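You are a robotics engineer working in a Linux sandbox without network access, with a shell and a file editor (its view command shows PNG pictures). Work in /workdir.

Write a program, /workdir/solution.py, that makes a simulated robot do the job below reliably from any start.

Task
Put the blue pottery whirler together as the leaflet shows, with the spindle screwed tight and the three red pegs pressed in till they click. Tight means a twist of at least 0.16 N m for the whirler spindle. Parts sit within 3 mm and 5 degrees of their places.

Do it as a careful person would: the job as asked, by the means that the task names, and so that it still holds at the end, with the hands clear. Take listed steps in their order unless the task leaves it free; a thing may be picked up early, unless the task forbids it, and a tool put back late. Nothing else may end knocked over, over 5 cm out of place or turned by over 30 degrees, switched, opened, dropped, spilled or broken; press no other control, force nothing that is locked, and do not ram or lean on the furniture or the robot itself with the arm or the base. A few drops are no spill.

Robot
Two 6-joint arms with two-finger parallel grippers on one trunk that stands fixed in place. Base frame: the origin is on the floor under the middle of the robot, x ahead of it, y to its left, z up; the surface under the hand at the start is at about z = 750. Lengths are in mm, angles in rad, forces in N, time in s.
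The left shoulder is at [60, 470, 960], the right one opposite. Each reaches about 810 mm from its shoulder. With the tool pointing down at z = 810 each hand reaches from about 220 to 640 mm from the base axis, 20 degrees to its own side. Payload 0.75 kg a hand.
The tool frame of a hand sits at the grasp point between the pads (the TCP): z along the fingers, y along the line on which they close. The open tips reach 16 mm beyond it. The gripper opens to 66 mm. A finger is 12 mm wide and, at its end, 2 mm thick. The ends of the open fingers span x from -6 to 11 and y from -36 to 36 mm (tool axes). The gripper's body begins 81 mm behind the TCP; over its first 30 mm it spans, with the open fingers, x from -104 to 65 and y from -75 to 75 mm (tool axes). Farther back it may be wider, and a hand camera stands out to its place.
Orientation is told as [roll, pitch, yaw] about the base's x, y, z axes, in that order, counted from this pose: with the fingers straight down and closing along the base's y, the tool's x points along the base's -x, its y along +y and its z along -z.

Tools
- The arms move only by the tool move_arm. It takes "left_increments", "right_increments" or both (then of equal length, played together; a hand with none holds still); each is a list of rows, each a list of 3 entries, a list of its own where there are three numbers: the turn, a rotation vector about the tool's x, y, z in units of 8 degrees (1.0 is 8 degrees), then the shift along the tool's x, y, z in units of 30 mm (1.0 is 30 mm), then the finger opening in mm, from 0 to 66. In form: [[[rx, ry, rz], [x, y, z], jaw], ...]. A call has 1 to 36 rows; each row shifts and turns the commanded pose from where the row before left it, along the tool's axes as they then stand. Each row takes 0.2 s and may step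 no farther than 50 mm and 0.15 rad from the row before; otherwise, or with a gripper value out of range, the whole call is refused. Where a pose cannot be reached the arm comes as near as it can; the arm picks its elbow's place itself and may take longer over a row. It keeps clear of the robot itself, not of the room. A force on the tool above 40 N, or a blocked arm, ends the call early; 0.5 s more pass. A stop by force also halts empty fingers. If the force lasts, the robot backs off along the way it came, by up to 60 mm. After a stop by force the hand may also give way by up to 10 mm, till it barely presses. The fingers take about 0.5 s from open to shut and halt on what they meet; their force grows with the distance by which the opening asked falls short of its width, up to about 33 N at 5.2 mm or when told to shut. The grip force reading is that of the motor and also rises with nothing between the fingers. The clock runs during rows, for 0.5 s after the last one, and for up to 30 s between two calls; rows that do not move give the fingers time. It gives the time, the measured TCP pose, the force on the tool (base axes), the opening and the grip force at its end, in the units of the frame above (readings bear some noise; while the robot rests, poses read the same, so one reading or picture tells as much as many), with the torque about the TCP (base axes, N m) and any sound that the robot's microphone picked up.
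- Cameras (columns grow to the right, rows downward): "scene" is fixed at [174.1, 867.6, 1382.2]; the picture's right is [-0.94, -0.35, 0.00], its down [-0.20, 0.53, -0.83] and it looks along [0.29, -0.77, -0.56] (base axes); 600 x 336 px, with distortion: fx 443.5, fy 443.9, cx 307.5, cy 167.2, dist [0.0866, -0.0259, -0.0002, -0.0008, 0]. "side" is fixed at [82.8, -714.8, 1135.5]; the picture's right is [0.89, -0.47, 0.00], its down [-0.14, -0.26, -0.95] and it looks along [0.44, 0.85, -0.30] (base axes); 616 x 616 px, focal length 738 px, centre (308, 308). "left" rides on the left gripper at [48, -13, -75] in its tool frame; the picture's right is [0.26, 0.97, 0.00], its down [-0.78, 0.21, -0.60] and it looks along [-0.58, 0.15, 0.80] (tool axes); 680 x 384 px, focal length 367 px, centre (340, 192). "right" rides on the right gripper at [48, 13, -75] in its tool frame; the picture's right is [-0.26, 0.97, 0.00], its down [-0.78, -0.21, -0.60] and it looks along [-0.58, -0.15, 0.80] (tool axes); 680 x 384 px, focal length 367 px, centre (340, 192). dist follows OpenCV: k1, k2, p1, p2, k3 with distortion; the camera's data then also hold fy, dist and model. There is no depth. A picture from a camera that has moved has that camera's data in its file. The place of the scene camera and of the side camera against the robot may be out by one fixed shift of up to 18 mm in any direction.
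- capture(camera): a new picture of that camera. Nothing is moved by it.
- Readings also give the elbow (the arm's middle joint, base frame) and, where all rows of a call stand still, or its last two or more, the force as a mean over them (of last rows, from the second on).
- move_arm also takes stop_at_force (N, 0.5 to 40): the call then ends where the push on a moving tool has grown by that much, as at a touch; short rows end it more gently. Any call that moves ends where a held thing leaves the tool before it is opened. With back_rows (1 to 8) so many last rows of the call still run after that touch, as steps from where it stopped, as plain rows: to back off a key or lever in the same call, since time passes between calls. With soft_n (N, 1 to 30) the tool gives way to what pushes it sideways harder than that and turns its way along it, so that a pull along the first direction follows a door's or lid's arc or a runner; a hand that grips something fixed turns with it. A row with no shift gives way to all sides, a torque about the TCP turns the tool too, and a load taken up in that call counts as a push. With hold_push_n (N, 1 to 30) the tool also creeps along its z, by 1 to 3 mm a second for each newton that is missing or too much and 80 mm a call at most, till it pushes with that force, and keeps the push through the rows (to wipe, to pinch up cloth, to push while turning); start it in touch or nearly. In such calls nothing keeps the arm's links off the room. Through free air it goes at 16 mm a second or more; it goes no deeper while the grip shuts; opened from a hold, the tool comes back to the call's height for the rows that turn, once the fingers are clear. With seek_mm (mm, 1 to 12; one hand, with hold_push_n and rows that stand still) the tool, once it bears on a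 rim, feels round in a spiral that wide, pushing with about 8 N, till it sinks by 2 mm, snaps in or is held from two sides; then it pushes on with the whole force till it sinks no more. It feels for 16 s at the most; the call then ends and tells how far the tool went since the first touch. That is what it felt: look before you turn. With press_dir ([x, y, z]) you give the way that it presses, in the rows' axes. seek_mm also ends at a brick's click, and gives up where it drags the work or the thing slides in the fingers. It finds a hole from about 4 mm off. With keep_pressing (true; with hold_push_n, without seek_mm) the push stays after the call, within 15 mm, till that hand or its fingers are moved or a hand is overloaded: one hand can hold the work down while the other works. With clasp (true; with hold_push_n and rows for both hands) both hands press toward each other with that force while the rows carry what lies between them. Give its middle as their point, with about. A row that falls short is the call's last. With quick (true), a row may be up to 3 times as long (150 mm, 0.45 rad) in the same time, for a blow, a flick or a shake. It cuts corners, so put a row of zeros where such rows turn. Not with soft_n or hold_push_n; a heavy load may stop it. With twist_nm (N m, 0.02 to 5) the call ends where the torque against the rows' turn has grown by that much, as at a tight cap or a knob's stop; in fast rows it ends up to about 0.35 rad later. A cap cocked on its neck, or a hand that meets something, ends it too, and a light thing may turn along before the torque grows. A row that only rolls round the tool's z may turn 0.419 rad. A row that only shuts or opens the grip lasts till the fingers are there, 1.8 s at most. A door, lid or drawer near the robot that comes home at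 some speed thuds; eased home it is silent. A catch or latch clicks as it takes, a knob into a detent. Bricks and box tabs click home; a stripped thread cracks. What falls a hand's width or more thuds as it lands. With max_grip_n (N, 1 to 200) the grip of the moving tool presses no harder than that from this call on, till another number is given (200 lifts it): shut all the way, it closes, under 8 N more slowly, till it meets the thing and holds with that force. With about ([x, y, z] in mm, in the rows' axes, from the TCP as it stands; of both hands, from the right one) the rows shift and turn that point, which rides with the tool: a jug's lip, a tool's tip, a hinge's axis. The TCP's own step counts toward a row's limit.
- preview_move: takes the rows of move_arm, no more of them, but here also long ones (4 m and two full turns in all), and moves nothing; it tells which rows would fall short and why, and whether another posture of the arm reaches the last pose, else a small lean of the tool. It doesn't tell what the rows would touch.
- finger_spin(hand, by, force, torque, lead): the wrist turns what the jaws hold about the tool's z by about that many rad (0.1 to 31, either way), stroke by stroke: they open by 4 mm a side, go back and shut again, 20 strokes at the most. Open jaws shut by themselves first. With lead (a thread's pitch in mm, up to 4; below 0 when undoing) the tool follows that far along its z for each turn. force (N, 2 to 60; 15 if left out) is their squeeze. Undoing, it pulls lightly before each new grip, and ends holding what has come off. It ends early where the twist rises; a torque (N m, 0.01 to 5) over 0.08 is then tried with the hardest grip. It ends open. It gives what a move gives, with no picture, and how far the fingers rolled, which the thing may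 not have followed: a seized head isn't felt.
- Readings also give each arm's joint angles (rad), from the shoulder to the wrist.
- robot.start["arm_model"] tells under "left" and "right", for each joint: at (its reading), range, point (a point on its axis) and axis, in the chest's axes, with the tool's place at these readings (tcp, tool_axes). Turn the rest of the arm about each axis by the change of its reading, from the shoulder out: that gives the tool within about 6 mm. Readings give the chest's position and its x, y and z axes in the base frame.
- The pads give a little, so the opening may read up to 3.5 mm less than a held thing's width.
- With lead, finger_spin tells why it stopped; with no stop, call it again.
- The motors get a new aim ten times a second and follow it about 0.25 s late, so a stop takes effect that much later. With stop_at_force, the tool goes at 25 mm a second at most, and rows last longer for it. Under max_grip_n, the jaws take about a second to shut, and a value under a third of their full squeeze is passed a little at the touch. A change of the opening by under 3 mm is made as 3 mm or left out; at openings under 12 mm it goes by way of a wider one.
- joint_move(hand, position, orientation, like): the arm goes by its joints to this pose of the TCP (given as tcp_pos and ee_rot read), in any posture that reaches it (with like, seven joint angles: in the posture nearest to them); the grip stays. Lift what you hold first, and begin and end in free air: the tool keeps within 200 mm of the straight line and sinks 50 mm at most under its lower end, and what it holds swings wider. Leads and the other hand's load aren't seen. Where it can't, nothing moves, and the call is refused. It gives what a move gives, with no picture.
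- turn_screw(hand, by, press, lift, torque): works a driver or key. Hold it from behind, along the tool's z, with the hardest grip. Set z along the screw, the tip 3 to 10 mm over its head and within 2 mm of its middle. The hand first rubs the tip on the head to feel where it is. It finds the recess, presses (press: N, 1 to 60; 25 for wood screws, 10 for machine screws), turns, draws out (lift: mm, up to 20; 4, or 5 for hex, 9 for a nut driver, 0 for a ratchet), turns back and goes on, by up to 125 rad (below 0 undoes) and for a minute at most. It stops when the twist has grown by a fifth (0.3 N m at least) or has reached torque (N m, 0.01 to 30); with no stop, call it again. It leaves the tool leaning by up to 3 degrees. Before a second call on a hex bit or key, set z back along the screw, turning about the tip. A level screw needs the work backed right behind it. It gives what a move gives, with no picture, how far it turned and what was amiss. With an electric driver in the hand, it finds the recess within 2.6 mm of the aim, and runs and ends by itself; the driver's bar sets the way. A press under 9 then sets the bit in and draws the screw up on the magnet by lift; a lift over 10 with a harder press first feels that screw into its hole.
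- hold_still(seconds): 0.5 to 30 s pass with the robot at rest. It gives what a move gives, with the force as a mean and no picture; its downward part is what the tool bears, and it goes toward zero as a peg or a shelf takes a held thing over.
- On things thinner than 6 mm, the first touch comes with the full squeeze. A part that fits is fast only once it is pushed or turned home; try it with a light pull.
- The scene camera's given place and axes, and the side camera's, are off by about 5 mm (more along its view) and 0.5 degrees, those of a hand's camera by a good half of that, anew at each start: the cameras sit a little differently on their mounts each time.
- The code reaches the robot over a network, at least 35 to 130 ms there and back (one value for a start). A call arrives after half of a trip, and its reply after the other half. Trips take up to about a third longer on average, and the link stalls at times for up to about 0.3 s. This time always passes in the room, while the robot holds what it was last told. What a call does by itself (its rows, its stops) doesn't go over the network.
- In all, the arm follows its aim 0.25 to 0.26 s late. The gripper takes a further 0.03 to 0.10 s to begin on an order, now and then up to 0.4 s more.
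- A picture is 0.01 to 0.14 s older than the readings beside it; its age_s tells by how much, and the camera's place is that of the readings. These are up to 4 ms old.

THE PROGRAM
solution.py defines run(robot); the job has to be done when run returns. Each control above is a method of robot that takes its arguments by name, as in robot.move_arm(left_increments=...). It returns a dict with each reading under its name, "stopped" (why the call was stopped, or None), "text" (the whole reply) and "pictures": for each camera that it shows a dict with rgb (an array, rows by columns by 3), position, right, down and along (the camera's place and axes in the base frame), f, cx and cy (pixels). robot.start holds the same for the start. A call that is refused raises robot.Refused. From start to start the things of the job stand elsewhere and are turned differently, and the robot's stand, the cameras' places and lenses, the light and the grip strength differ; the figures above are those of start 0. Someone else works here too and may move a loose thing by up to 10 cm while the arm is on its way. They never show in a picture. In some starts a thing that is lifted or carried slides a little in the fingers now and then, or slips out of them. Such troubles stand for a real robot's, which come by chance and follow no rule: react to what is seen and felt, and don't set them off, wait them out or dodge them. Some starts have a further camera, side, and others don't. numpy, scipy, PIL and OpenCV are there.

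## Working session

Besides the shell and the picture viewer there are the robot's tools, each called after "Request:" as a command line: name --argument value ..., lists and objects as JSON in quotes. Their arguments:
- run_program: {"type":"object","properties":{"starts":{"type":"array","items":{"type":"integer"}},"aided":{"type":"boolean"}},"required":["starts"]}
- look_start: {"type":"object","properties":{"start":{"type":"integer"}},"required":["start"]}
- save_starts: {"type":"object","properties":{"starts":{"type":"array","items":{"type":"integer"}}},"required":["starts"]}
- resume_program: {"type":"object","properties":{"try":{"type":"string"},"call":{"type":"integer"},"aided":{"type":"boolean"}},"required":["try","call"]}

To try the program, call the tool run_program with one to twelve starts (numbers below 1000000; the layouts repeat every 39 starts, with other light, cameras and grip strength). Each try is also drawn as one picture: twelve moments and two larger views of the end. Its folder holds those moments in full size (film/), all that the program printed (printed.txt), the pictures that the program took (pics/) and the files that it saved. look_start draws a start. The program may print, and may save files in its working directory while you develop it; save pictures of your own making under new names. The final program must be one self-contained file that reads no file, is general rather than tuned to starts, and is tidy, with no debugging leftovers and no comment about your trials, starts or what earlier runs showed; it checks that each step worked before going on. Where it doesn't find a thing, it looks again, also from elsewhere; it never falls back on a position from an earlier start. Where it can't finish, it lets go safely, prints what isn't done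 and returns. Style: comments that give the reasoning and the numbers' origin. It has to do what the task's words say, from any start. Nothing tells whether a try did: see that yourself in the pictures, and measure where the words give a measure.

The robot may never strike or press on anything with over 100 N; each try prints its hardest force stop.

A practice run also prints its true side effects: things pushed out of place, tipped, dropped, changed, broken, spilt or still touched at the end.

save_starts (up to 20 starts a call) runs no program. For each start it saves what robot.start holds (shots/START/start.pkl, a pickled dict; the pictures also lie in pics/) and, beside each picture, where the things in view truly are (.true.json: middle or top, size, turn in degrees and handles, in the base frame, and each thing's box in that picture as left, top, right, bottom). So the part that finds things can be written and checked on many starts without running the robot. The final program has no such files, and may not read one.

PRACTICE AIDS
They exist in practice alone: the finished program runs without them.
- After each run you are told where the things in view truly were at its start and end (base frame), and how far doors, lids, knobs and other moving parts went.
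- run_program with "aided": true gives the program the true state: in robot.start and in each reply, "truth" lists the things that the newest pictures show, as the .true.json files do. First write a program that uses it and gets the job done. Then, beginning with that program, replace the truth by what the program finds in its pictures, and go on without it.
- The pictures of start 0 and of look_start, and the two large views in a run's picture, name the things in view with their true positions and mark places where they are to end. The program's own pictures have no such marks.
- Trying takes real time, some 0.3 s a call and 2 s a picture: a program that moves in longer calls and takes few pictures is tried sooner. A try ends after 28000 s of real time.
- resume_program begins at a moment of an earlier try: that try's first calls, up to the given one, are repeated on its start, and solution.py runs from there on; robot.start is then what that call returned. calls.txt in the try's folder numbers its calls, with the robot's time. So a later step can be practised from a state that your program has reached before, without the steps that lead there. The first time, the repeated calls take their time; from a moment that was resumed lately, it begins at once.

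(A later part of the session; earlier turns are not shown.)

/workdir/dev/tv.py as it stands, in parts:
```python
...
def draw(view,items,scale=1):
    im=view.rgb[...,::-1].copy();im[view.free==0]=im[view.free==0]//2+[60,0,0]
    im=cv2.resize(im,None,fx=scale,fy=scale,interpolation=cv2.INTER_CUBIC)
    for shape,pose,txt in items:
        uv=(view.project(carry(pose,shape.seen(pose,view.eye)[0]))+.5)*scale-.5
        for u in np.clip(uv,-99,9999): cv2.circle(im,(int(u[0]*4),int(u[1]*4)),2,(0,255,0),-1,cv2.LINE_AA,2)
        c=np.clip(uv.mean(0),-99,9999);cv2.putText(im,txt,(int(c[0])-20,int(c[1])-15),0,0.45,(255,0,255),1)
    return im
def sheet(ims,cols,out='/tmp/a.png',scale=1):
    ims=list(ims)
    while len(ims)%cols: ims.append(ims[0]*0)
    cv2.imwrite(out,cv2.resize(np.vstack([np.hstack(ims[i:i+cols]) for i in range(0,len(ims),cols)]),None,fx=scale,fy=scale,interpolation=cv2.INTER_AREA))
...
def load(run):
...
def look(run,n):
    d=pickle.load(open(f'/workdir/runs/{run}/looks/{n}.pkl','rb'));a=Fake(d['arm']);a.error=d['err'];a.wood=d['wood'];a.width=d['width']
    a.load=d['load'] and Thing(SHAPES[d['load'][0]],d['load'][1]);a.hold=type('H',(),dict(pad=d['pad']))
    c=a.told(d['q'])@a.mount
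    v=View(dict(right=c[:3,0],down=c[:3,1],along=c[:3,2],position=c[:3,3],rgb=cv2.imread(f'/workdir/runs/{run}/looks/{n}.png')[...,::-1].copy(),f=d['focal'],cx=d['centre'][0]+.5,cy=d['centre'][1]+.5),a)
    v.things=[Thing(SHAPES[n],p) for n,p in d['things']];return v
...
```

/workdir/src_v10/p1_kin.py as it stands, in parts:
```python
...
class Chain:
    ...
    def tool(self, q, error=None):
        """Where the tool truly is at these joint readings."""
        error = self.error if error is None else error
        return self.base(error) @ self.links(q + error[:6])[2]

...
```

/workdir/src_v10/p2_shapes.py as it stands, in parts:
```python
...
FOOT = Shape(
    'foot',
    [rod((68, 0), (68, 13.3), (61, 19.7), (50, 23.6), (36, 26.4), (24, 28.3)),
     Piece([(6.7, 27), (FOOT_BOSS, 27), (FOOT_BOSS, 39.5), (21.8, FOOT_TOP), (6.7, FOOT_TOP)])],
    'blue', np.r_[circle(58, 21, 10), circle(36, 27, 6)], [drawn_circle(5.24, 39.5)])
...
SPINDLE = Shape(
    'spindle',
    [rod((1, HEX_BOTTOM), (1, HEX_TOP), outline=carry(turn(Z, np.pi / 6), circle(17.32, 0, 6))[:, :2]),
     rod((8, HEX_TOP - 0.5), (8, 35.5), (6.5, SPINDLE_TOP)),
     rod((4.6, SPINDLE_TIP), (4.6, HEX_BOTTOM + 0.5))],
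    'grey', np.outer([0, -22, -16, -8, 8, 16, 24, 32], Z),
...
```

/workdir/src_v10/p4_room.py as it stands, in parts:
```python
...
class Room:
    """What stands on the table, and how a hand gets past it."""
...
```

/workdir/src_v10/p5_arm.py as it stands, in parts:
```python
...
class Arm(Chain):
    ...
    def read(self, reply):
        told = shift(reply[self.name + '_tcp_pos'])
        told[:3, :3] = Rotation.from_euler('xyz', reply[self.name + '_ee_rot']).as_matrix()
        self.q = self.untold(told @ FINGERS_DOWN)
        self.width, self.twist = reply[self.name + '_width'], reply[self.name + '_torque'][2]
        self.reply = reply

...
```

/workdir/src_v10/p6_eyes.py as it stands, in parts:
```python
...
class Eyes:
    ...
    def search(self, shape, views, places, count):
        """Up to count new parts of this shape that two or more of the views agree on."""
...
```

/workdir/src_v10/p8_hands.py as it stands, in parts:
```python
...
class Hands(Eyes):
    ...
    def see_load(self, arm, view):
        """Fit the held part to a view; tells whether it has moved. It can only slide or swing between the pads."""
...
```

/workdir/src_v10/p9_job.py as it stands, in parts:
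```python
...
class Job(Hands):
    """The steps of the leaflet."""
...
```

View /workdir/v.png

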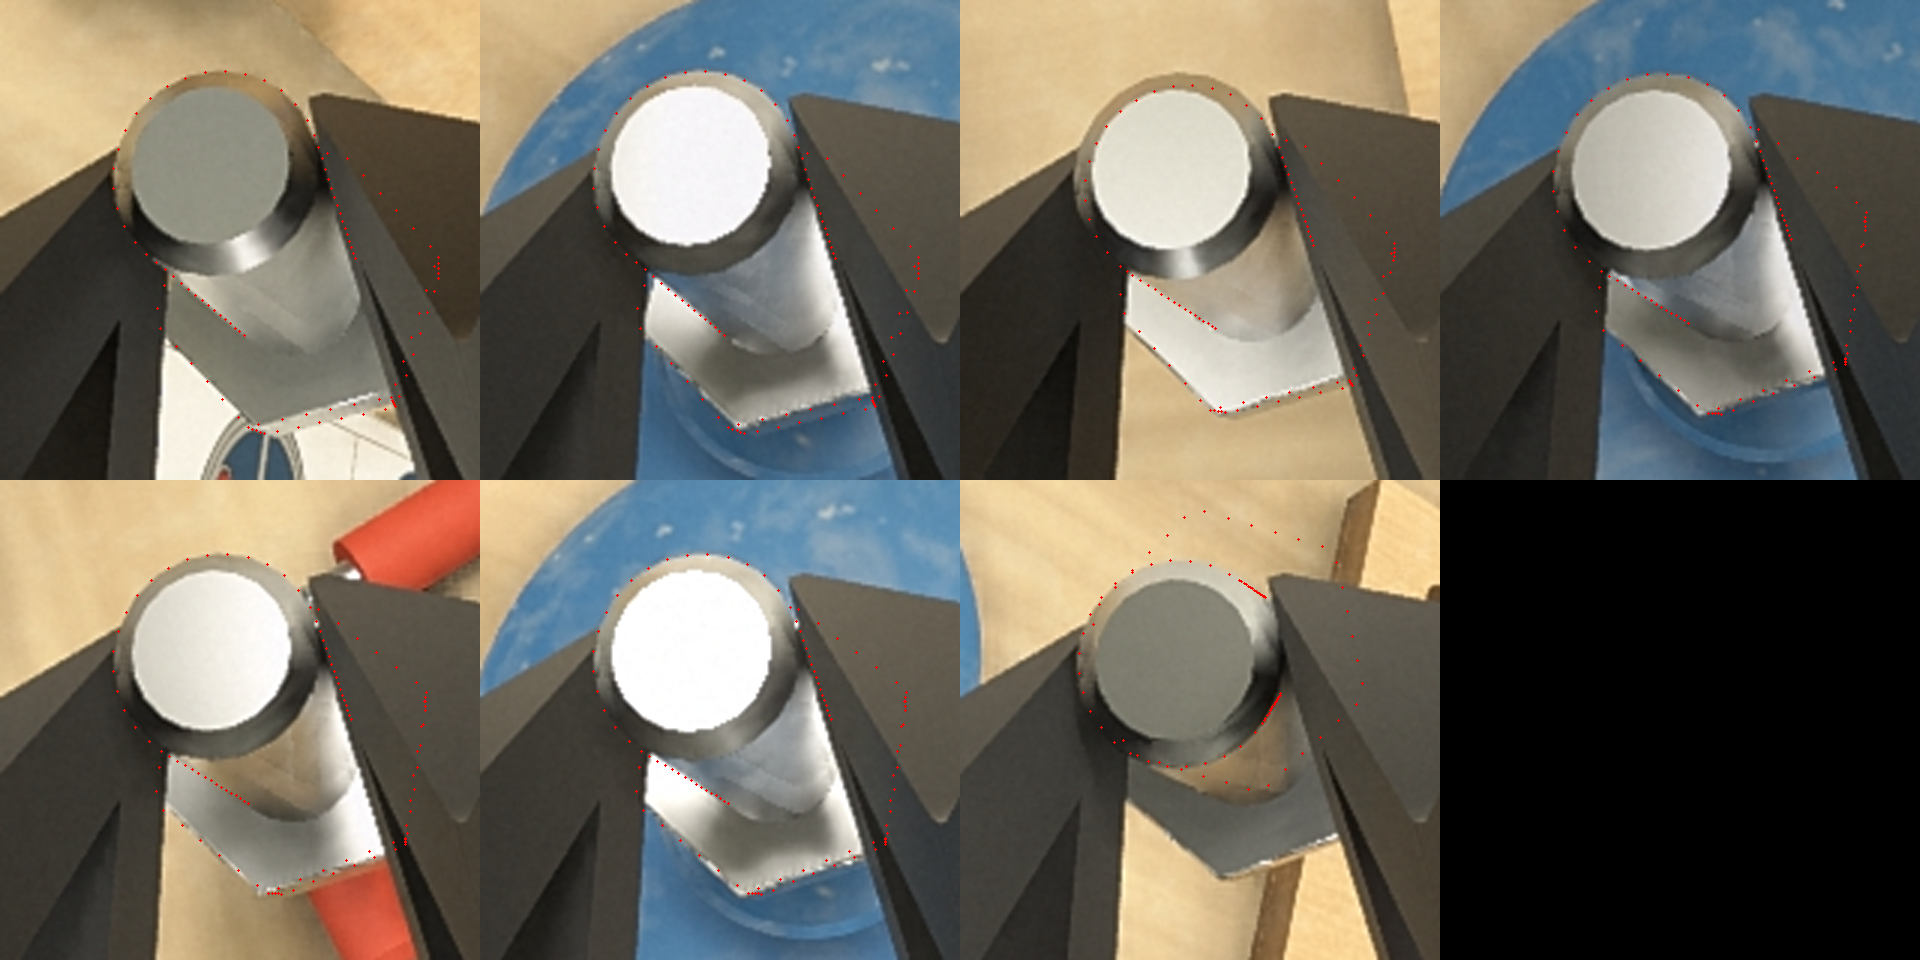

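```bash
cd /workdir && cat > dev/ins.py <<'EOF'
import glob,re,sys
import numpy as np
rows=[]
for d in sorted(glob.glob('/workdir/runs/0[3-9]*')):
    try: T=open(d+'/trace.txt').read().split('\n')
    except: continue
    hold=None;loads=[];dips=[]
    for l in T:
        m=re.search(r'plan <spindle.*?> \S+ (\w+) (H\(.*?\))',l)
        if m: hold=m[1]+' '+m[2];loads=[]
        m=re.search(r'load <spindle \[(.*?)\].*?> P\[(.*?)\]z\[(.*?)\].* m(\S+)',l)
        if m:
            if not loads: first=np.array(m[1].split(),float)
            p=np.array(m[2].split(),float);z=np.array(m[3].split(),float)
            loads.append(f'{(p-first)@z:.1f}/m{m[4]}');dips=[]
        m=re.search(r' dip \[(.*?)\]',l)
        if m: dips.append(float(m[1].split()[2]))
        m=re.search(r'inserted 2.00 \[(.*?)\]',l)
        if m: print(d.split('/')[-1][:3]+'_'+d.split('start')[1],hold,'along',*loads,'off',np.round(np.array(m[1].split(),float),1),'n',len(dips))
EOF
python3 dev/ins.py | cut -c1-170
```

```text
032_2 left H(w16 jaw32 h4 tilt-66 c0.0) along -0.5/m0.87 -0.5/m0.87 off [-0.5  0.  -0.3] n 4
032_2 left H(w16 jaw32 h4 tilt-66 c0.0) along -0.5/m0.87 -0.5/m0.87 -0.7/m0.85 -0.7/m0.82 off [ 0.   0.6 -0.7] n 6
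032_2 left H(w16 jaw32 h4 tilt-66 c0.0) along -0.5/m0.87 -0.5/m0.87 -0.7/m0.85 -0.7/m0.82 -1.4/m0.92 -1.4/m0.87 off [-0.6 -0.  -1. ] n 5
032_2 left H(w16 jaw32 h4 tilt-66 c0.0) along -0.5/m0.87 -0.5/m0.87 -0.7/m0.85 -0.7/m0.82 -1.4/m0.92 -1.4/m0.87 -1.9/m0.82 -1.9/m0.80 off [-0.1 -0.  -1.5] n 6
032_3 right H(w16 jaw32 h4 tilt-55 c0.0) along 0.6/m0.93 0.6/m0.86 off [-0.4 -0.4 -1.9] n 6
032_40 right H(w16 jaw32 h4 tilt46 c0.0) along 0.2/m0.69 0.2/m0.78 off [ 0.1 -0.7 -2.4] n 5
032_47 right H(w16 jaw32 h4 tilt66 c0.0) along -0.3/m0.72 -0.2/m0.84 off [-0.7 -0.3 -2.4] n 6
032_48 right H(w16 jaw32 h4 tilt66 c0.0) along -0.4/m0.85 -0.4/m0.89 off [-0.5 -0.9 -2.1] n 4
033_0 right H(w35 jaw47 h-20 tilt66 c1.0) along 0.9/m0.83 0.6/m0.81 off [ 0.6  0.3 -0.8] n 4
033_0 right H(w35 jaw47 h-20 tilt66 c1.0) along 0.9/m0.83 0.6/m0.81 0.2/m0.74 -0.1/m0.71 off [ 2.6  0.1 -0.6] n 5
033_0 right H(w35 jaw47 h-20 tilt66 c1.0) along 0.9/m0.83 0.6/m0.81 0.2/m0.74 -0.1/m0.71 -0.2/m0.87 -0.2/m0.81 off [-1.  -1.1 -0.5] n 6
033_0 right H(w35 jaw47 h-20 tilt66 c1.0) along 0.9/m0.83 0.6/m0.81 0.2/m0.74 -0.1/m0.71 -0.2/m0.87 -0.2/m0.81 -0.6/m0.78 -0.6/m0.78 off [ 1.3 -0.1 -1. ] n 5
033_10 right H(w16 jaw32 h4 tilt-55 c0.0) along -0.2/m0.90 -0.2/m0.73 off [-0.8 -0.3 -1.3] n 4
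033_11 right H(w16 jaw32 h4 tilt-55 c0.0) along -0.4/m0.91 -0.4/m0.89 off [-0.  -0.6 -1.9] n 4
033_12 right H(w35 jaw47 h-20 tilt66 c1.0) along 0.7/m0.74 0.7/m0.77 off [-0.1  0.4 -0.3] n 5
033_12 right H(w35 jaw47 h-20 tilt66 c1.0) along 0.7/m0.74 0.7/m0.77 0.5/m0.83 0.5/m0.81 off [ 0.3 -0.5 -0.2] n 4
033_12 right H(w35 jaw47 h-20 tilt66 c1.0) along 0.7/m0.74 0.7/m0.77 0.5/m0.83 0.5/m0.81 0.4/m0.80 0.4/m0.81 off [ 1.7 -0.  -0.3] n 5
033_12 right H(w35 jaw47 h-20 tilt66 c1.0) along 0.7/m0.74 0.7/m0.77 0.5/m0.83 0.5/m0.81 0.4/m0.80 0.4/m0.81 0.2/m0.80 0.2/m0.77 off [ 1.4 -0.7 -0.2] n 5
033_12 right H(w16 jaw32 h4 tilt-66 c0.0) along 0.6/m0.77 0.6/m0.78 off [-0.  -1.  -1.8] n 5
033_4 left H(w16 jaw32 h4 tilt-66 c0.0) along -0.3/m0.83 -0.3/m0.83 off [-0.3  0.3 -1.7] n 5
033_5 left H(w16 jaw32 h4 tilt-60 c0.0) along -0.1/m0.92 -0.1/m0.82 off [ 0.2 -0.2 -1.6] n 6
033_6 right H(w16 jaw32 h4 tilt-50 c0.0) along -0.9/m0.88 -1.0/m0.76 off [-0.2 -0.7 -1.9] n 5
034_10 right H(w16 jaw32 h4 tilt-55 c0.0) along -0.6/m0.90 -0.9/m0.76 off [-0.7 -0.7  2.8] n 6
034_10 right H(w16 jaw32 h4 tilt-55 c0.0) along -0.6/m0.90 -0.9/m0.76 -1.2/m0.86 -1.1/m0.70 off [-1.  -1.  -1.6] n 5
034_4 left H(w16 jaw32 h4 tilt-66 c0.0) along -1.2/m0.83 -1.3/m0.78 off [-0.7  1.1 -1.4] n 5
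034_5 left H(w16 jaw32 h4 tilt-60 c0.0) along -0.5/m0.93 -0.5/m0.78 off [ 0.4  0.1 -1.4] n 5
034_6 right H(w16 jaw32 h4 tilt-50 c0.0) along -2.1/m0.86 -2.6/m0.63 off [ 1.2 -0.7 -0.8] n 4
034_6 right H(w16 jaw32 h4 tilt-50 c0.0) along -2.1/m0.86 -2.6/m0.63 -2.6/m0.91 -2.6/m0.77 off [-0.8 -0.9 -1.5] n 4
036_14 right H(w16 jaw32 h4 tilt-50 c0.0) along -0.8/m0.90 -1.0/m0.83 off [-0.5 -0.5 -2.2] n 5
036_15 right H(w16 jaw32 h4 tilt-50 c0.0) along -1.0/m0.78 -1.0/m0.71 off [ 0.5 -0.3 -2.8] n 6
036_8 left H(w16 jaw32 h4 tilt-46 c0.0) along 0.3/m0.69 0.3/m0.63 off [ 0.1  0.4 -2.6] n 5
036_9 right H(w16 jaw32 h4 tilt-66 c0.0) along -2.2/m0.92 -2.2/m0.63 off [ 1.5 -1.4 -1.4] n 5
037_16 right H(w16 jaw32 h24 tilt-46 c0.4) along 0.0/m0.55 1.3/m0.72 off [-0.  -0.7 -0.8] n 4
037_16 right H(w16 jaw32 h24 tilt-46 c0.4) along 0.0/m0.55 1.3/m0.72 0.4/m0.76 1.6/m0.91 off [ 0.1 -0.6 -0.5] n 4
037_16 right H(w16 jaw32 h24 tilt-46 c0.4) along 0.0/m0.55 1.3/m0.72 0.4/m0.76 1.6/m0.91 -2.9/m0.77 0.3/m0.85 0.3/m0.78 0.8/m0.94 off [ 0.2 -0.3 -1.1] n 4
037_17 left H(w16 jaw32 h4 tilt-50 c0.0) along 0.1/m0.86 0.1/m0.70 off [-0.8  0.7 -1.1] n 5
037_18 right H(w16 jaw32 h4 tilt55 c0.0) along -1.4/m0.76 -1.5/m0.77 off [-0.8  0.3 -2. ] n 5
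037_19 left H(w16 jaw32 h4 tilt-55 c0.0) along -1.2/m0.83 -1.2/m0.85 off [-0.2  0.2 -2.2] n 5
038_20 left H(w16 jaw32 h4 tilt-50 c0.0) along 0.1/m0.85 -0.1/m0.79 off [-0.5  0.1 -2.6] n 6
038_21 right H(w16 jaw32 h4 tilt-60 c0.0) along -0.2/m0.95 -0.2/m0.78 off [ 1.   0.3 -1.1] n 5
038_22 left H(w16 jaw32 h4 tilt-66 c0.0) along 0.6/m0.83 0.6/m0.80 off [ 0.2  0.5 -1. ] n 5
038_22 left H(w16 jaw32 h4 tilt-66 c0.0) along 0.6/m0.83 0.6/m0.80 0.4/m0.81 0.3/m0.92 off [-0.5  0.4 -1.3] n 5
038_23 left H(w16 jaw39 h4 tilt-60 c0.9) along -0.9/m0.81 -1.0/m0.79 off [-0.2  0.5 -2. ] n 7
039_24 left H(w16 jaw32 h4 tilt-50 c0.0) along -4.0/m0.70 -4.0/m0.69 off [-2.6  0.4 -5.4] n 2
039_25 left H(w16 jaw32 h4 tilt-60 c0.0) along 0.9/m0.78 0.6/m0.81 off [-0.3  0.4 -1.5] n 5
039_26 right H(w16 jaw32 h4 tilt-66 c0.0) along -0.4/m0.80 -0.4/m0.86 off [ 0.1 -0.7 -1.2] n 5
039_27 left H(w16 jaw32 h4 tilt66 c0.0) along 1.4/m0.74 1.4/m0.81 off [-0.6 -0.6 -2.4] n 5
040_28 right H(w16 jaw32 h4 tilt50 c0.0) along 0.3/m0.64 0.3/m0.74 off [ 0.1 -0.5 -2. ] n 6
040_29 right H(w16 jaw32 h24 tilt-50 c0.4) along 1.4/m0.89 1.4/m0.89 off [-0.6 -1.4 -2. ] n 4
040_30 right H(w16 jaw32 h4 tilt-55 c0.0) along 0.2/m0.84 0.2/m0.80 off [-0.7 -0.3 -2.4] n 4
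040_31 right H(w16 jaw32 h4 tilt-55 c0.0) along -0.1/m0.92 -0.1/m0.82 off [ 0.6 -0.4 -1.7] n 6
041_32 right H(w16 jaw32 h4 tilt-50 c0.0) along -0.6/m0.75 -0.6/m0.57 off [-0.4 -0.9 -2.2] n 5
041_33 right H(w16 jaw32 h4 tilt60 c0.0) along -0.0/m0.79 -0.0/m0.85 off [-0.3  0.9 -2.2] n 5
041_34 left H(w16 jaw32 h4 tilt66 c0.0) along 0.4/m0.87 0.4/m0.82 off [-0.   0.  -2.5] n 5
041_35 right H(w35 jaw47 h-20 tilt66 c1.0) along 1.3/m0.70 1.3/m0.76 off [-0.2 -0.9 -0.5] n 4
041_35 right H(w35 jaw47 h-20 tilt66 c1.0) along 1.3/m0.70 1.3/m0.76 1.1/m0.74 1.1/m0.77 off [-0.6 -1.2 -0.2] n 4
041_35 right H(w35 jaw47 h-20 tilt66 c1.0) along 1.3/m0.70 1.3/m0.76 1.1/m0.74 1.1/m0.77 1.2/m0.78 -0.2/m0.69 off [ 1.   0.3 -0.7] n 6
041_35 right H(w35 jaw47 h-20 tilt66 c1.0) along 1.3/m0.70 1.3/m0.76 1.1/m0.74 1.1/m0.77 1.2/m0.78 -0.2/m0.69 -0.4/m0.69 -0.4/m0.79 off [ 0.5  0.5 -0.7] n 4
041_35 right H(w16 jaw32 h4 tilt-66 c0.0) along -0.9/m0.82 -0.9/m0.89 off [ 1.1 -0.3 -1.6] n 4
042_36 left H(w16 jaw32 h4 tilt-50 c0.0) along -3.6/m0.69 -3.6/m0.65 off [-0.6 -0.  -4.7] n 3
042_37 left H(w16 jaw32 h4 tilt-46 c0.0) along -2.6/m0.75 -2.6/m0.80 off [-1.7 -0.  -4.5] n 5
042_38 right H(w16 jaw32 h4 tilt66 c0.0) along -0.1/m0.79 -0.0/m0.81 off [ 0.1 -0.6 -1.8] n 5
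042_7 left H(w16 jaw32 h4 tilt-60 c0.0) along 1.3/m0.80 1.3/m0.91 off [-0.4  0.5 -1.6] n 5
043_118 right H(w16 jaw32 h4 tilt46 c0.0) along -0.4/m0.80 -0.5/m0.84 off [-1.2 -0.2 -1.9] n 5
043_125 right H(w16 jaw32 h4 tilt-66 c0.0) along 0.8/m0.86 0.6/m0.82 off [ 0.7 -0.2 -1.3] n 5
043_130 left H(w16 jaw32 h4 tilt66 c0.0) along 0.6/m0.76 0.5/m0.78 off [-0.8  0.7 -1.6] n 6
043_138 right H(w16 jaw32 h4 tilt-55 c0.0) along -1.1/m0.90 -1.4/m0.80 off [-0.3 -0.2 -1.7] n 5
051_169 left H(w16 jaw32 h4 tilt66 c0.0) along 0.3/m0.78 0.1/m0.92 off [-0.1 -0.4 -1.9] n 5
051_169 left H(w16 jaw32 h4 tilt-60 c0.0) along -1.8/m0.88 -1.8/m0.87 off [-0.4  0.4 -1.7] n 4
051_201 right H(w16 jaw32 h4 tilt-50 c0.0) along -1.0/m0.88 -1.0/m0.65 off [-0.5 -0.8 -2.1] n 5
051_215 left H(w16 jaw32 h4 tilt-50 c0.0) along -2.4/m0.73 -2.1/m0.73 off [-0.2  0.5 -2.5] n 5
051_226 right H(w16 jaw32 h4 tilt-55 c0.0) along -0.3/m0.85 -0.3/m0.75 off [ 0.  -0.6 -1.9] n 4
052_222 left H(w16 jaw39 h4 tilt46 c0.9) along -2.0/m0.69 -1.9/m0.73 off [-1.2  1.3 -2.6] n 5
052_229 left H(w16 jaw32 h4 tilt66 c0.0) along 0.6/m0.86 0.5/m0.82 off [-0.4  0.2 -2.4] n 6
052_233 right H(w16 jaw32 h4 tilt-50 c0.0) along 0.7/m0.92 0.7/m0.90 off [ 0.1  0.2 -1.5] n 5
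058_318 right H(w16 jaw32 h4 tilt-50 c0.0) along -0.0/m0.87 -0.0/m0.76 off [-0.7 -0.3 -1.8] n 4
058_345 right H(w16 jaw32 h4 tilt60 c0.0) along -0.8/m0.85 -0.8/m0.86 off [ 0.7 -0.9 -2. ] n 5
058_353 left H(w16 jaw32 h14 tilt66 c0.2) along -0.5/m0.83 -0.5/m0.87 off [-0.7  0.5 -2.3] n 5
058_367 right H(w16 jaw32 h24 tilt-46 c0.4) along 0.0/m0.60 1.8/m0.80 off [-0.6 -0.2 -0.6] n 5
058_367 right H(w16 jaw32 h24 tilt-46 c0.4) along 0.0/m0.60 1.8/m0.80 -4.1/m0.76 -4.1/m0.67 off [-1.3 -1.6 -6.2] n 2
059_349 left H(w16 jaw32 h4 tilt55 c0.0) along 0.5/m0.85 0.3/m0.77 off [-0.2 -0.3 -2.4] n 5
059_353 left H(w16 jaw32 h14 tilt66 c0.2) along -0.1/m0.82 -0.2/m0.82 off [-1.2  0.7 -2.3] n 6
059_383 right H(w16 jaw32 h4 tilt-46 c0.0) along 1.1/m0.86 1.1/m0.82 off [-0.6 -0.5 -1.5] n 4
059_386 right H(w16 jaw32 h24 tilt-42 c0.4) along 4.8/m0.79 4.8/m0.71 off [-0.2 -0.   3.3] n 3
059_386 right H(w16 jaw32 h24 tilt-42 c0.4) along 4.8/m0.79 4.8/m0.71 -1.0/m0.88 -1.0/m0.73 off [-0.  -0.4 -2.2] n 4
060_208 left H(w16 jaw32 h4 tilt66 c0.0) along -0.7/m0.74 -0.5/m0.74 off [-0.7  0.7 -1.9] n 5
060_332 left H(w16 jaw32 h4 tilt-46 c0.0) along -0.7/m0.82 -0.7/m0.86 off [ 0.4  0.2 -1.9] n 6
060_390 right H(w35 jaw47 h-20 tilt66 c1.0) along 1.7/m0.81 1.8/m0.71 off [ 0.1 -0.8 -0.5] n 5
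060_390 right H(w35 jaw47 h-20 tilt66 c1.0) along 1.7/m0.81 1.8/m0.71 1.8/m0.75 1.8/m0.73 off [ 0.9  0.1 -0.2] n 4
060_390 right H(w35 jaw47 h-20 tilt66 c1.0) along 1.7/m0.81 1.8/m0.71 1.8/m0.75 1.8/m0.73 1.2/m0.82 1.3/m0.70 off [ 1.6 -0.1 -0.8] n 5
060_390 right H(w35 jaw47 h-20 tilt66 c1.0) along 1.7/m0.81 1.8/m0.71 1.8/m0.75 1.8/m0.73 1.2/m0.82 1.3/m0.70 1.3/m0.66 1.1/m0.74 off [ 1.2 -0.2 -0.7] n 4
060_390 right H(w35 jaw47 h-20 tilt-60 c1.0) along 0.1/m0.81 0.2/m0.76 off [ 0.  -0.9 -2.5] n 6
060_401 left H(w16 jaw32 h4 tilt66 c0.0) along -0.1/m0.74 -0.1/m0.84 off [-0.8  0.8 -2.4] n 5
061_402 right H(w35 jaw47 h-20 tilt66 c1.0) along 0.3/m0.76 0.3/m0.69 off [ 0.1 -0.7 -1.1] n 4
061_402 left H(w16 jaw32 h4 tilt-66 c0.6) along 0.3/m0.93 0.3/m0.95 off [-1.   0.3 -1.6] n 4
061_403 left H(w16 jaw32 h4 tilt66 c0.0) along 0.2/m0.80 0.2/m0.84 off [-1.3  0.5 -2.4] n 5
061_404 right H(w16 jaw32 h4 tilt-50 c0.0) along -1.6/m0.88 -1.4/m0.75 off [-0.2 -0.  -1.8] n 5
061_405 right H(w16 jaw32 h4 tilt-46 c0.0) along 0.8/m0.84 0.7/m0.90 off [-0.5 -0.5 -2.3] n 5
062_406 right H(w16 jaw32 h24 tilt-42 c0.4) along 10.9/m0.90 10.9/m0.76 off [-0.3 -2.4 -1.7] n 5
062_407 left H(w16 jaw32 h4 tilt-50 c0.0) along 0.3/m0.85 0.3/m0.79 off [-0.8  1.3 -1.6] n 5
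062_408 right H(w16 jaw32 h4 tilt55 c0.0) along 0.8/m0.93 0.8/m0.76 off [-0.7 -1.4 -2.6] n 5
062_409 left H(w16 jaw32 h4 tilt55 c0.0) along 0.5/m0.91 0.5/m0.74 off [-1.  -0.3 -2.1] n 7
064_410 left H(w16 jaw32 h4 tilt-46 c0.0) along 0.3/m0.84 0.3/m0.80 off [-0.5  1.2 -2.4] n 5
064_411 right H(w16 jaw32 h4 tilt-50 c0.0) along 0.2/m0.88 0.3/m0.92 off [ 0.  -0.3 -1.9] n 6
064_412 left H(w16 jaw32 h4 tilt66 c0.0) along 0.0/m0.71 -0.1/m0.86 off [-0.6 -0.  -2.1] n 5
064_413 left H(w16 jaw32 h4 tilt66 c0.0) along 0.7/m0.82 0.7/m0.80 off [-0.4  0.8 -2.2] n 5
065_414 left H(w16 jaw32 h4 tilt-50 c0.0) along 0.9/m0.92 0.9/m0.92 off [-0.4  0.7 -2.1] n 7
065_415 left H(w16 jaw32 h4 tilt-66 c0.6) along -0.4/m0.83 -0.4/m0.89 off [-0.2 -0.1 -1.4] n 5
065_416 right H(w16 jaw32 h4 tilt66 c0.0) along -0.5/m0.84 -0.6/m0.85 off [ 0.3 -0.4 -1.9] n 5
065_417 left H(w16 jaw32 h4 tilt-50 c0.0) along -2.0/m0.72 -2.5/m0.80 off [-0.4 -0.1 -4.8] n 4
068_425 right H(w16 jaw32 h24 tilt-42 c0.4) along 0.7/m0.86 -1.8/m0.72 off [-0.1  0.1 -3.1] n 6
```

```bash
cd /workdir && grep -n "" runs/060_start390/trace.txt | sed -n '/plan <spindle/,/trouble/p' | head -60 | cut -c1-230; grep "" runs/061_start402/trace.txt | sed -n '/plan <spindle/,/trouble/p' | head -24 | cut -c1-230
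```

```text
48:#49 t157 c59 plan <spindle [ 311.53 -170.43  763.3 ] z[ 0.99 -0.1  -0.14]> 3.69 right H(w35 jaw47 h-20 tilt66 c1.0) P[0. 0. 0.]z[0. 0. 1.] None
49:#51 t194 c59 whirler <foot [461.46 109.56 750.  ] z[0. 0. 1.]> [foot [461.33 108.74 749.96] z[ 0.   -0.01  1.  ] m0.77 v0.73 t0.77]
50:#53 t199 c59 before <spindle [ 311.53 -170.43  763.3 ] z[ 0.99 -0.1  -0.14]> [spindle [ 311.28 -170.39  761.86] z[ 0.98 -0.1  -0.15] m0.75 v1.00 t0.76]
51:#59 t204 c59 at [-0.26 -0.62 -0.23] [-5.6 -5.1  3.1]
52:#60 t206 c59 gripped 33.80 [-0.39 -0.95 -0.2 ] [-2.9 -2.7  3.2]
53:#61 t208 c59 lifted 33.80 [ 1.7  2.2 -6.9] [ 0.45 25.54  3.72 -3.06 -2.41  1.25]
54:#62 t208 c60 load <spindle [-15.53   0.     3.2 ] z[-0.91  0.   -0.41]> P[-17.95  -0.67   4.13]z[-0.88 -0.01 -0.47] [spindle [ 313.31 -170.19  813.69] z[ 0.99 -0.1  -0.08] m0.81 v0.89 t0.97]
55:#65 t219 c60 hover [0.57 0.32 0.65]
56:#66 t219 c61 load <spindle [-17.95  -0.67   4.13] z[-0.88 -0.01 -0.47]> P[-17.88  -0.77   3.91]z[-0.89 -0.01 -0.46] [spindle [460.79 108.75 839.34] z[-0.   -0.01  1.  ] m0.71 v0.88 t0.86]
57:#66 t219 c61 group [ 0.17 -0.74 -0.46  0.09 -0.07 -0.  ] 0.62 0.42
58:#67 t220 c61 hover [-0.33  0.15  0.15]
59:#68 t221 c61 dip [-0.27 -1.22  0.5 ] [0. 0.] [ 0.1 -0.2 -0.2] 33.80
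60:#69 t222 c61 dip [-0.13 -1.01 -0.47] [0. 0.] [-3.8 -3.9  3.7] 33.80
61:#70 t223 c61 dip [-0.08 -0.75 -0.52] [0. 0.] [-0.3  0.4  3.2] 33.80
62:#71 t224 c61 dip [ 0.06 -0.77 -0.53] [-0.61 -0.88] [-3.6 -4.   5.3] 33.80
63:#72 t225 c61 dip [ 0.09 -0.75 -0.52] [1.12 0.53] [-6.7 -7.   7.6] 33.80
64:#72 t225 c61 inserted 2.00 [ 0.09 -0.75 -0.52]
65:#75 t230 c61 whirler <foot [461.33 108.74 749.96] z[0. 0. 1.]> [foot [461.54 109.21 749.86] z[-0.  0.  1.] m0.79 v0.58 t0.89]
66:#75 t230 c61 load <spindle [-17.88  -0.77   3.91] z[-0.89 -0.01 -0.46]> P[-17.89  -0.57   3.87]z[-0.89 -0.01 -0.46] [spindle [402.1   38.32 900.56] z[0.72 0.08 0.69] m0.75 v0.89 t0.97]
67:#78 t240 c61 hover [-0.73  0.05 -0.64]
68:#79 t240 c62 load <spindle [-17.89  -0.57   3.87] z[-0.89 -0.01 -0.46]> P[-17.88  -0.57   3.87]z[-0.89 -0.01 -0.46] [spindle [460.38 109.07 837.78] z[ 0.01 -0.01  1.  ] m0.73 v0.89 t0.86]
69:#79 t240 c62 group [-0.46 -0.72 -0.85 -0.13 -0.22  0.  ] 0.73 0.44
70:#80 t242 c62 hover [-0.29  0.24  0.4 ]
71:#81 t243 c62 dip [-0.21 -2.03 -0.08] [0. 0.] [-1.4 -3.8  3.1] 33.80
72:#82 t244 c62 dip [ 0.59 -0.27 -0.16] [0. 0.] [-2.  -4.9  4.9] 33.80
73:#83 t246 c62 dip [ 0.73  0.08 -0.16] [-0.61 -0.88] [0.1 0.4 4.8] 33.80
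74:#84 t246 c62 dip [ 0.87  0.1  -0.16] [1.12 0.53] [-3.1 -6.1  5. ] 33.80
75:#84 t246 c62 inserted 2.00 [ 0.87  0.1  -0.16]
76:#87 t251 c62 whirler <foot [461.54 109.21 749.86] z[0. 0. 1.]> [foot [460.99 108.97 749.29] z[-0.02 -0.01  1.  ] m0.91 v0.62 t0.64]
77:#87 t251 c63 load <spindle [-17.88  -0.57   3.87] z[-0.89 -0.01 -0.46]> P[-16.89  -0.42   3.24]z[-0.9  -0.01 -0.44] [spindle [391.22 112.78 850.12] z[ 0.1  -0.09  0.99] m0.82 v0.89 t0.91]
78:#91 t264 c63 hover [-0.22 -0.21 -0.82]
79:#92 t264 c64 load <spindle [-16.89  -0.42   3.24] z[-0.9  -0.01 -0.44]> P[-17.27  -0.48   3.76]z[-0.89 -0.01 -0.46] [spindle [459.71 109.71 837.53] z[-0.01 -0.01  1.  ] m0.70 v0.89 t0.97]
80:#92 t264 c64 group [ 0.99 -0.61  0.31  0.13 -0.11 -0.  ] 0.56 0.43
81:#93 t266 c64 hover [0.31 0.16 1.69]
82:#94 t267 c64 dip [-2.05 -1.42  0.1 ] [0. 0.] [-6.1 -5.3  2. ] 33.80
83:#95 t268 c64 dip [-0.46 -0.02 -0.73] [0. 0.] [-10.5 -10.    4.6] 33.80
84:#96 t269 c64 dip [ 0.94  0.03 -0.8 ] [0. 0.] [-7.  -6.8  4.9] 33.80
85:#97 t271 c64 dip [-0.92 -1.21 -0.46] [-0.61 -0.88] [ 6.5  7.3 -4. ] 33.80
86:#98 t273 c64 dip [ 1.55 -0.13 -0.82] [1.12 0.53] [-6.4 -6.8  5.2] 33.80
87:#98 t273 c64 inserted 2.00 [ 1.55 -0.13 -0.82]
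88:#101 t278 c64 whirler <foot [460.99 108.97 749.29] z[0. 0. 1.]> [foot [461.8  110.22 750.1 ] z[-0. -0.  1.] m0.81 v0.78 t0.76]
89:#101 t278 c65 load <spindle [-17.27  -0.48   3.76] z[-0.89 -0.01 -0.46]> P[-17.24  -0.56   3.65]z[-0.89 -0.01 -0.45] [spindle [466.97  11.51 902.98] z[0.51 0.34 0.79] m0.66 v0.88 t0.97]
90:#104 t290 c65 hover [-0.8  -0.05  0.63]
91:#105 t290 c65 load <spindle [-17.24  -0.56   3.65] z[-0.89 -0.01 -0.45]> P[-17.26  -0.59   4.22]z[-0.89 -0.01 -0.46] [spindle [461.54 110.2  839.25] z[ 0.01 -0.01  1.  ] m0.74 v0.89 t0.86]
92:#105 t290 c66 group [-0.96 -1.29 -0.76 -0.2  -0.17  0.  ] 0.73 0.42
93:#108 t293 c66 hover [-0.36 -0.01 -1.88]
94:#109 t295 c66 dip [-1.08  0.26 -0.69] [0. 0.] [-3.  -7.5  2.6] 33.80
95:#110 t296 c66 dip [-0.3   0.3  -0.56] [0. 0.] [ -5.7 -11.7   4.5] 33.80
96:#111 t298 c66 dip [-1.09 -0.58 -0.41] [-0.61 -0.88] [ 5.  11.8 -4.7] 33.80
97:#112 t300 c66 dip [ 1.18 -0.16 -0.74] [1.12 0.53] [ -5.3 -13.7   4.5] 33.80
98:#112 t300 c66 inserted 2.00 [ 1.18 -0.16 -0.74]
99:#113 t302 c66 trouble the spindle does not go into its place attempt:2404 mount_spindle:2268 stand_spindle:2166 insert:1990
104:#124 t322 c69 plan <spindle [ 316.1  -171.49  765.3 ] z[ 0.99  0.   -0.14]> 3.71 right H(w35 jaw47 h-20 tilt-50 c1.0) P[0. 0. 0.]z[0. 0. 1.] None
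105:#126 t329 c70 whirler <foot [461.8  110.22 750.1 ] z[0. 0. 1.]> [foot [461.59 109.31 750.77] z[-0. -0.  1.] m0.84 v0.92 t0.98]
106:#129 t339 c70 before <spindle [ 316.1  -171.49  765.3 ] z[ 0.99  0.   -0.14]> [spindle [ 315.57 -174.1   767.19] z[ 0.99  0.   -0.15] m0.47 v0.86 t0.92]
107:#129 t339 c70 trouble the spindle is not where it was attempt:2404 mount_spindle:2268 stand_spindle:2165 fetch:1949 take:1699 grasp:1675
118:#139 t359 c82 plan <spindle [ 315.59 -169.66  763.3 ] z[ 0.99  0.03 -0.14]> 4.84 right H(w35 jaw47 h-20 tilt-60 c1.0) P[0. 0. 0.]z[0. 0. 1.] None
119:#141 t378 c82 whirler <foot [461.59 109.31 750.77] z[0. 0. 1.]> [foot [461.52 109.55 750.15] z[ 0. -0.  1.] m0.96 v0.95 t0.95]
120:#143 t384 c82 before <spindle [ 315.59 -169.66  763.3 ] z[ 0.99  0.03 -0.14]> [spindle [ 316.31 -170.54  761.46] z[ 0.99  0.   -0.13] m0.68 v0.76 t0.68]
121:#148 t388 c82 at [ 0.02 -0.21  0.37] [ 2.9  3.9 -1.4]
#52 t167 c55 plan <spindle [ 566.15 -160.94  772.5 ] z[0.39 0.9  0.21]> 5.29 right H(w35 jaw47 h-20 tilt66 c1.0) P[0. 0. 0.]z[0. 0. 1.] None
#55 t206 c56 whirler <foot [456.81 115.24 750.  ] z[0. 0. 1.]> [foot [456.56 114.59 750.02] z[-0.   -0.01  1.  ] m0.83 v0.65 t0.80]
#57 t210 c56 before <spindle [ 566.15 -160.94  772.5 ] z[0.39 0.9  0.21]> [spindle [ 566.23 -161.7   771.21] z[0.37 0.91 0.2 ] m0.70 v1.00 t0.97]
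#61 t215 c56 at [ 0.59 -1.02 -0.23] [2.2 2.  2.3]
#62 t217 c56 gripped 30.00 [0.33 0.46 1.08] [ 0.1 -0.2  4.3]
#63 t219 c56 lifted 29.80 [-0.2 -1.1 -6.2] [ 1.03 22.22 15.04  4.83 -3.89 -1.44]
#64 t219 c56 load <spindle [-16.02   0.     1.79] z[-0.91 -0.   -0.41]> P[-16.72  -0.51   2.54]z[-0.89 -0.   -0.46] [spindle [ 562.19 -163.66  810.12] z[0.36 0.9  0.24] m0.76 v0.83 t0.92]
#67 t228 c56 hover [-0.13 -0.33 -3.62]
#68 t228 c57 load <spindle [-16.72  -0.51   2.54] z[-0.89 -0.   -0.46]> P[-16.72  -0.51   2.54]z[-0.89 -0.   -0.46] [spindle [456.04 114.55 835.57] z[0.01 0.01 1.  ] m0.69 v0.83 t0.91]
#68 t228 c57 group [-0.16 -0.57 -0.22  0.02 -0.2   0.  ] 0.65 0.45
#71 t231 c57 hover [-0.01  0.45 -0.68]
#72 t232 c57 dip [-1.14 -0.34 -0.89] [0. 0.] [-5.8 -5.8  4. ] 29.80
#73 t233 c57 dip [ 0.38 -0.46 -1.  ] [0. 0.] [-2.2 -2.8  2.9] 29.80
#74 t234 c57 dip [ 0.1  -0.62 -1.16] [-0.6  -0.89] [-4.6 -5.6  5.2] 29.80
#75 t235 c57 dip [ 0.11 -0.66 -1.11] [1.12 0.54] [-8.  -7.9  5.3] 29.80
#75 t235 c57 inserted 2.00 [ 0.11 -0.66 -1.11]
#76 t237 c57 released [ 1.34 -0.78 -2.38]
#81 t249 c57 whirler <foot [456.56 114.59 750.02] z[0. 0. 1.]> [foot [456.53 115.34 750.11] z[ 0. -0.  1.] m0.86 v0.62 t0.98]
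#81 t249 c57 spindle [spindle [458.6  114.45 829.16] z[-0.01 -0.03  1.  ] m0.21 v1.00 t0.39]
#83 t252 c57 whirler <foot [456.53 115.34 750.11] z[0. 0. 1.]> [foot [456.48 115.36 750.14] z[ 0. -0.  1.] m0.86 v0.66 t0.98]
#83 t252 c57 spindle [spindle [453.31 116.34 819.64] z[ 0.02 -0.01  1.  ] m0.19 v1.00 t0.61]
#85 t256 c58 whirler <foot [456.48 115.36 750.14] z[0. 0. 1.]> [foot [456.35 115.39 750.32] z[ 0.   -0.01  1.  ] m0.88 v0.61 t0.98]
#85 t256 c58 spindle [spindle [459.26 118.35 819.78] z[-0.01 -0.02  1.  ] m0.18 v0.88 t0.43]
#85 t256 c58 trouble the spindle is not where it was attempt:2404 mount_spindle:2271
```

```bash
cd /workdir && cat > dev/r390.py <<'EOF'
exec(open('/workdir/dev/tv.py').read())
ims=[]
for run,n in (('060_start390',66),('060_start390',92),('061_start402',68),('060_start390',62)):
    v=look(run,n);e=Job.__new__(Job);e.room=Room(v.things)
    e.see_load(v.arm,v)
    foot=[t for t in v.things if t.shape is FOOT][0]
    im=draw(v,[(SPINDLE,v.tool@v.arm.load.pose,''),(FOOT,foot.pose,'')],2)
    ims.append(im[:640,200:1160])
sheet(ims,2,'/workdir/v.png')
EOF
OMP_NUM_THREADS=1 python3 dev/r390.py
```

```text
(no output)
```

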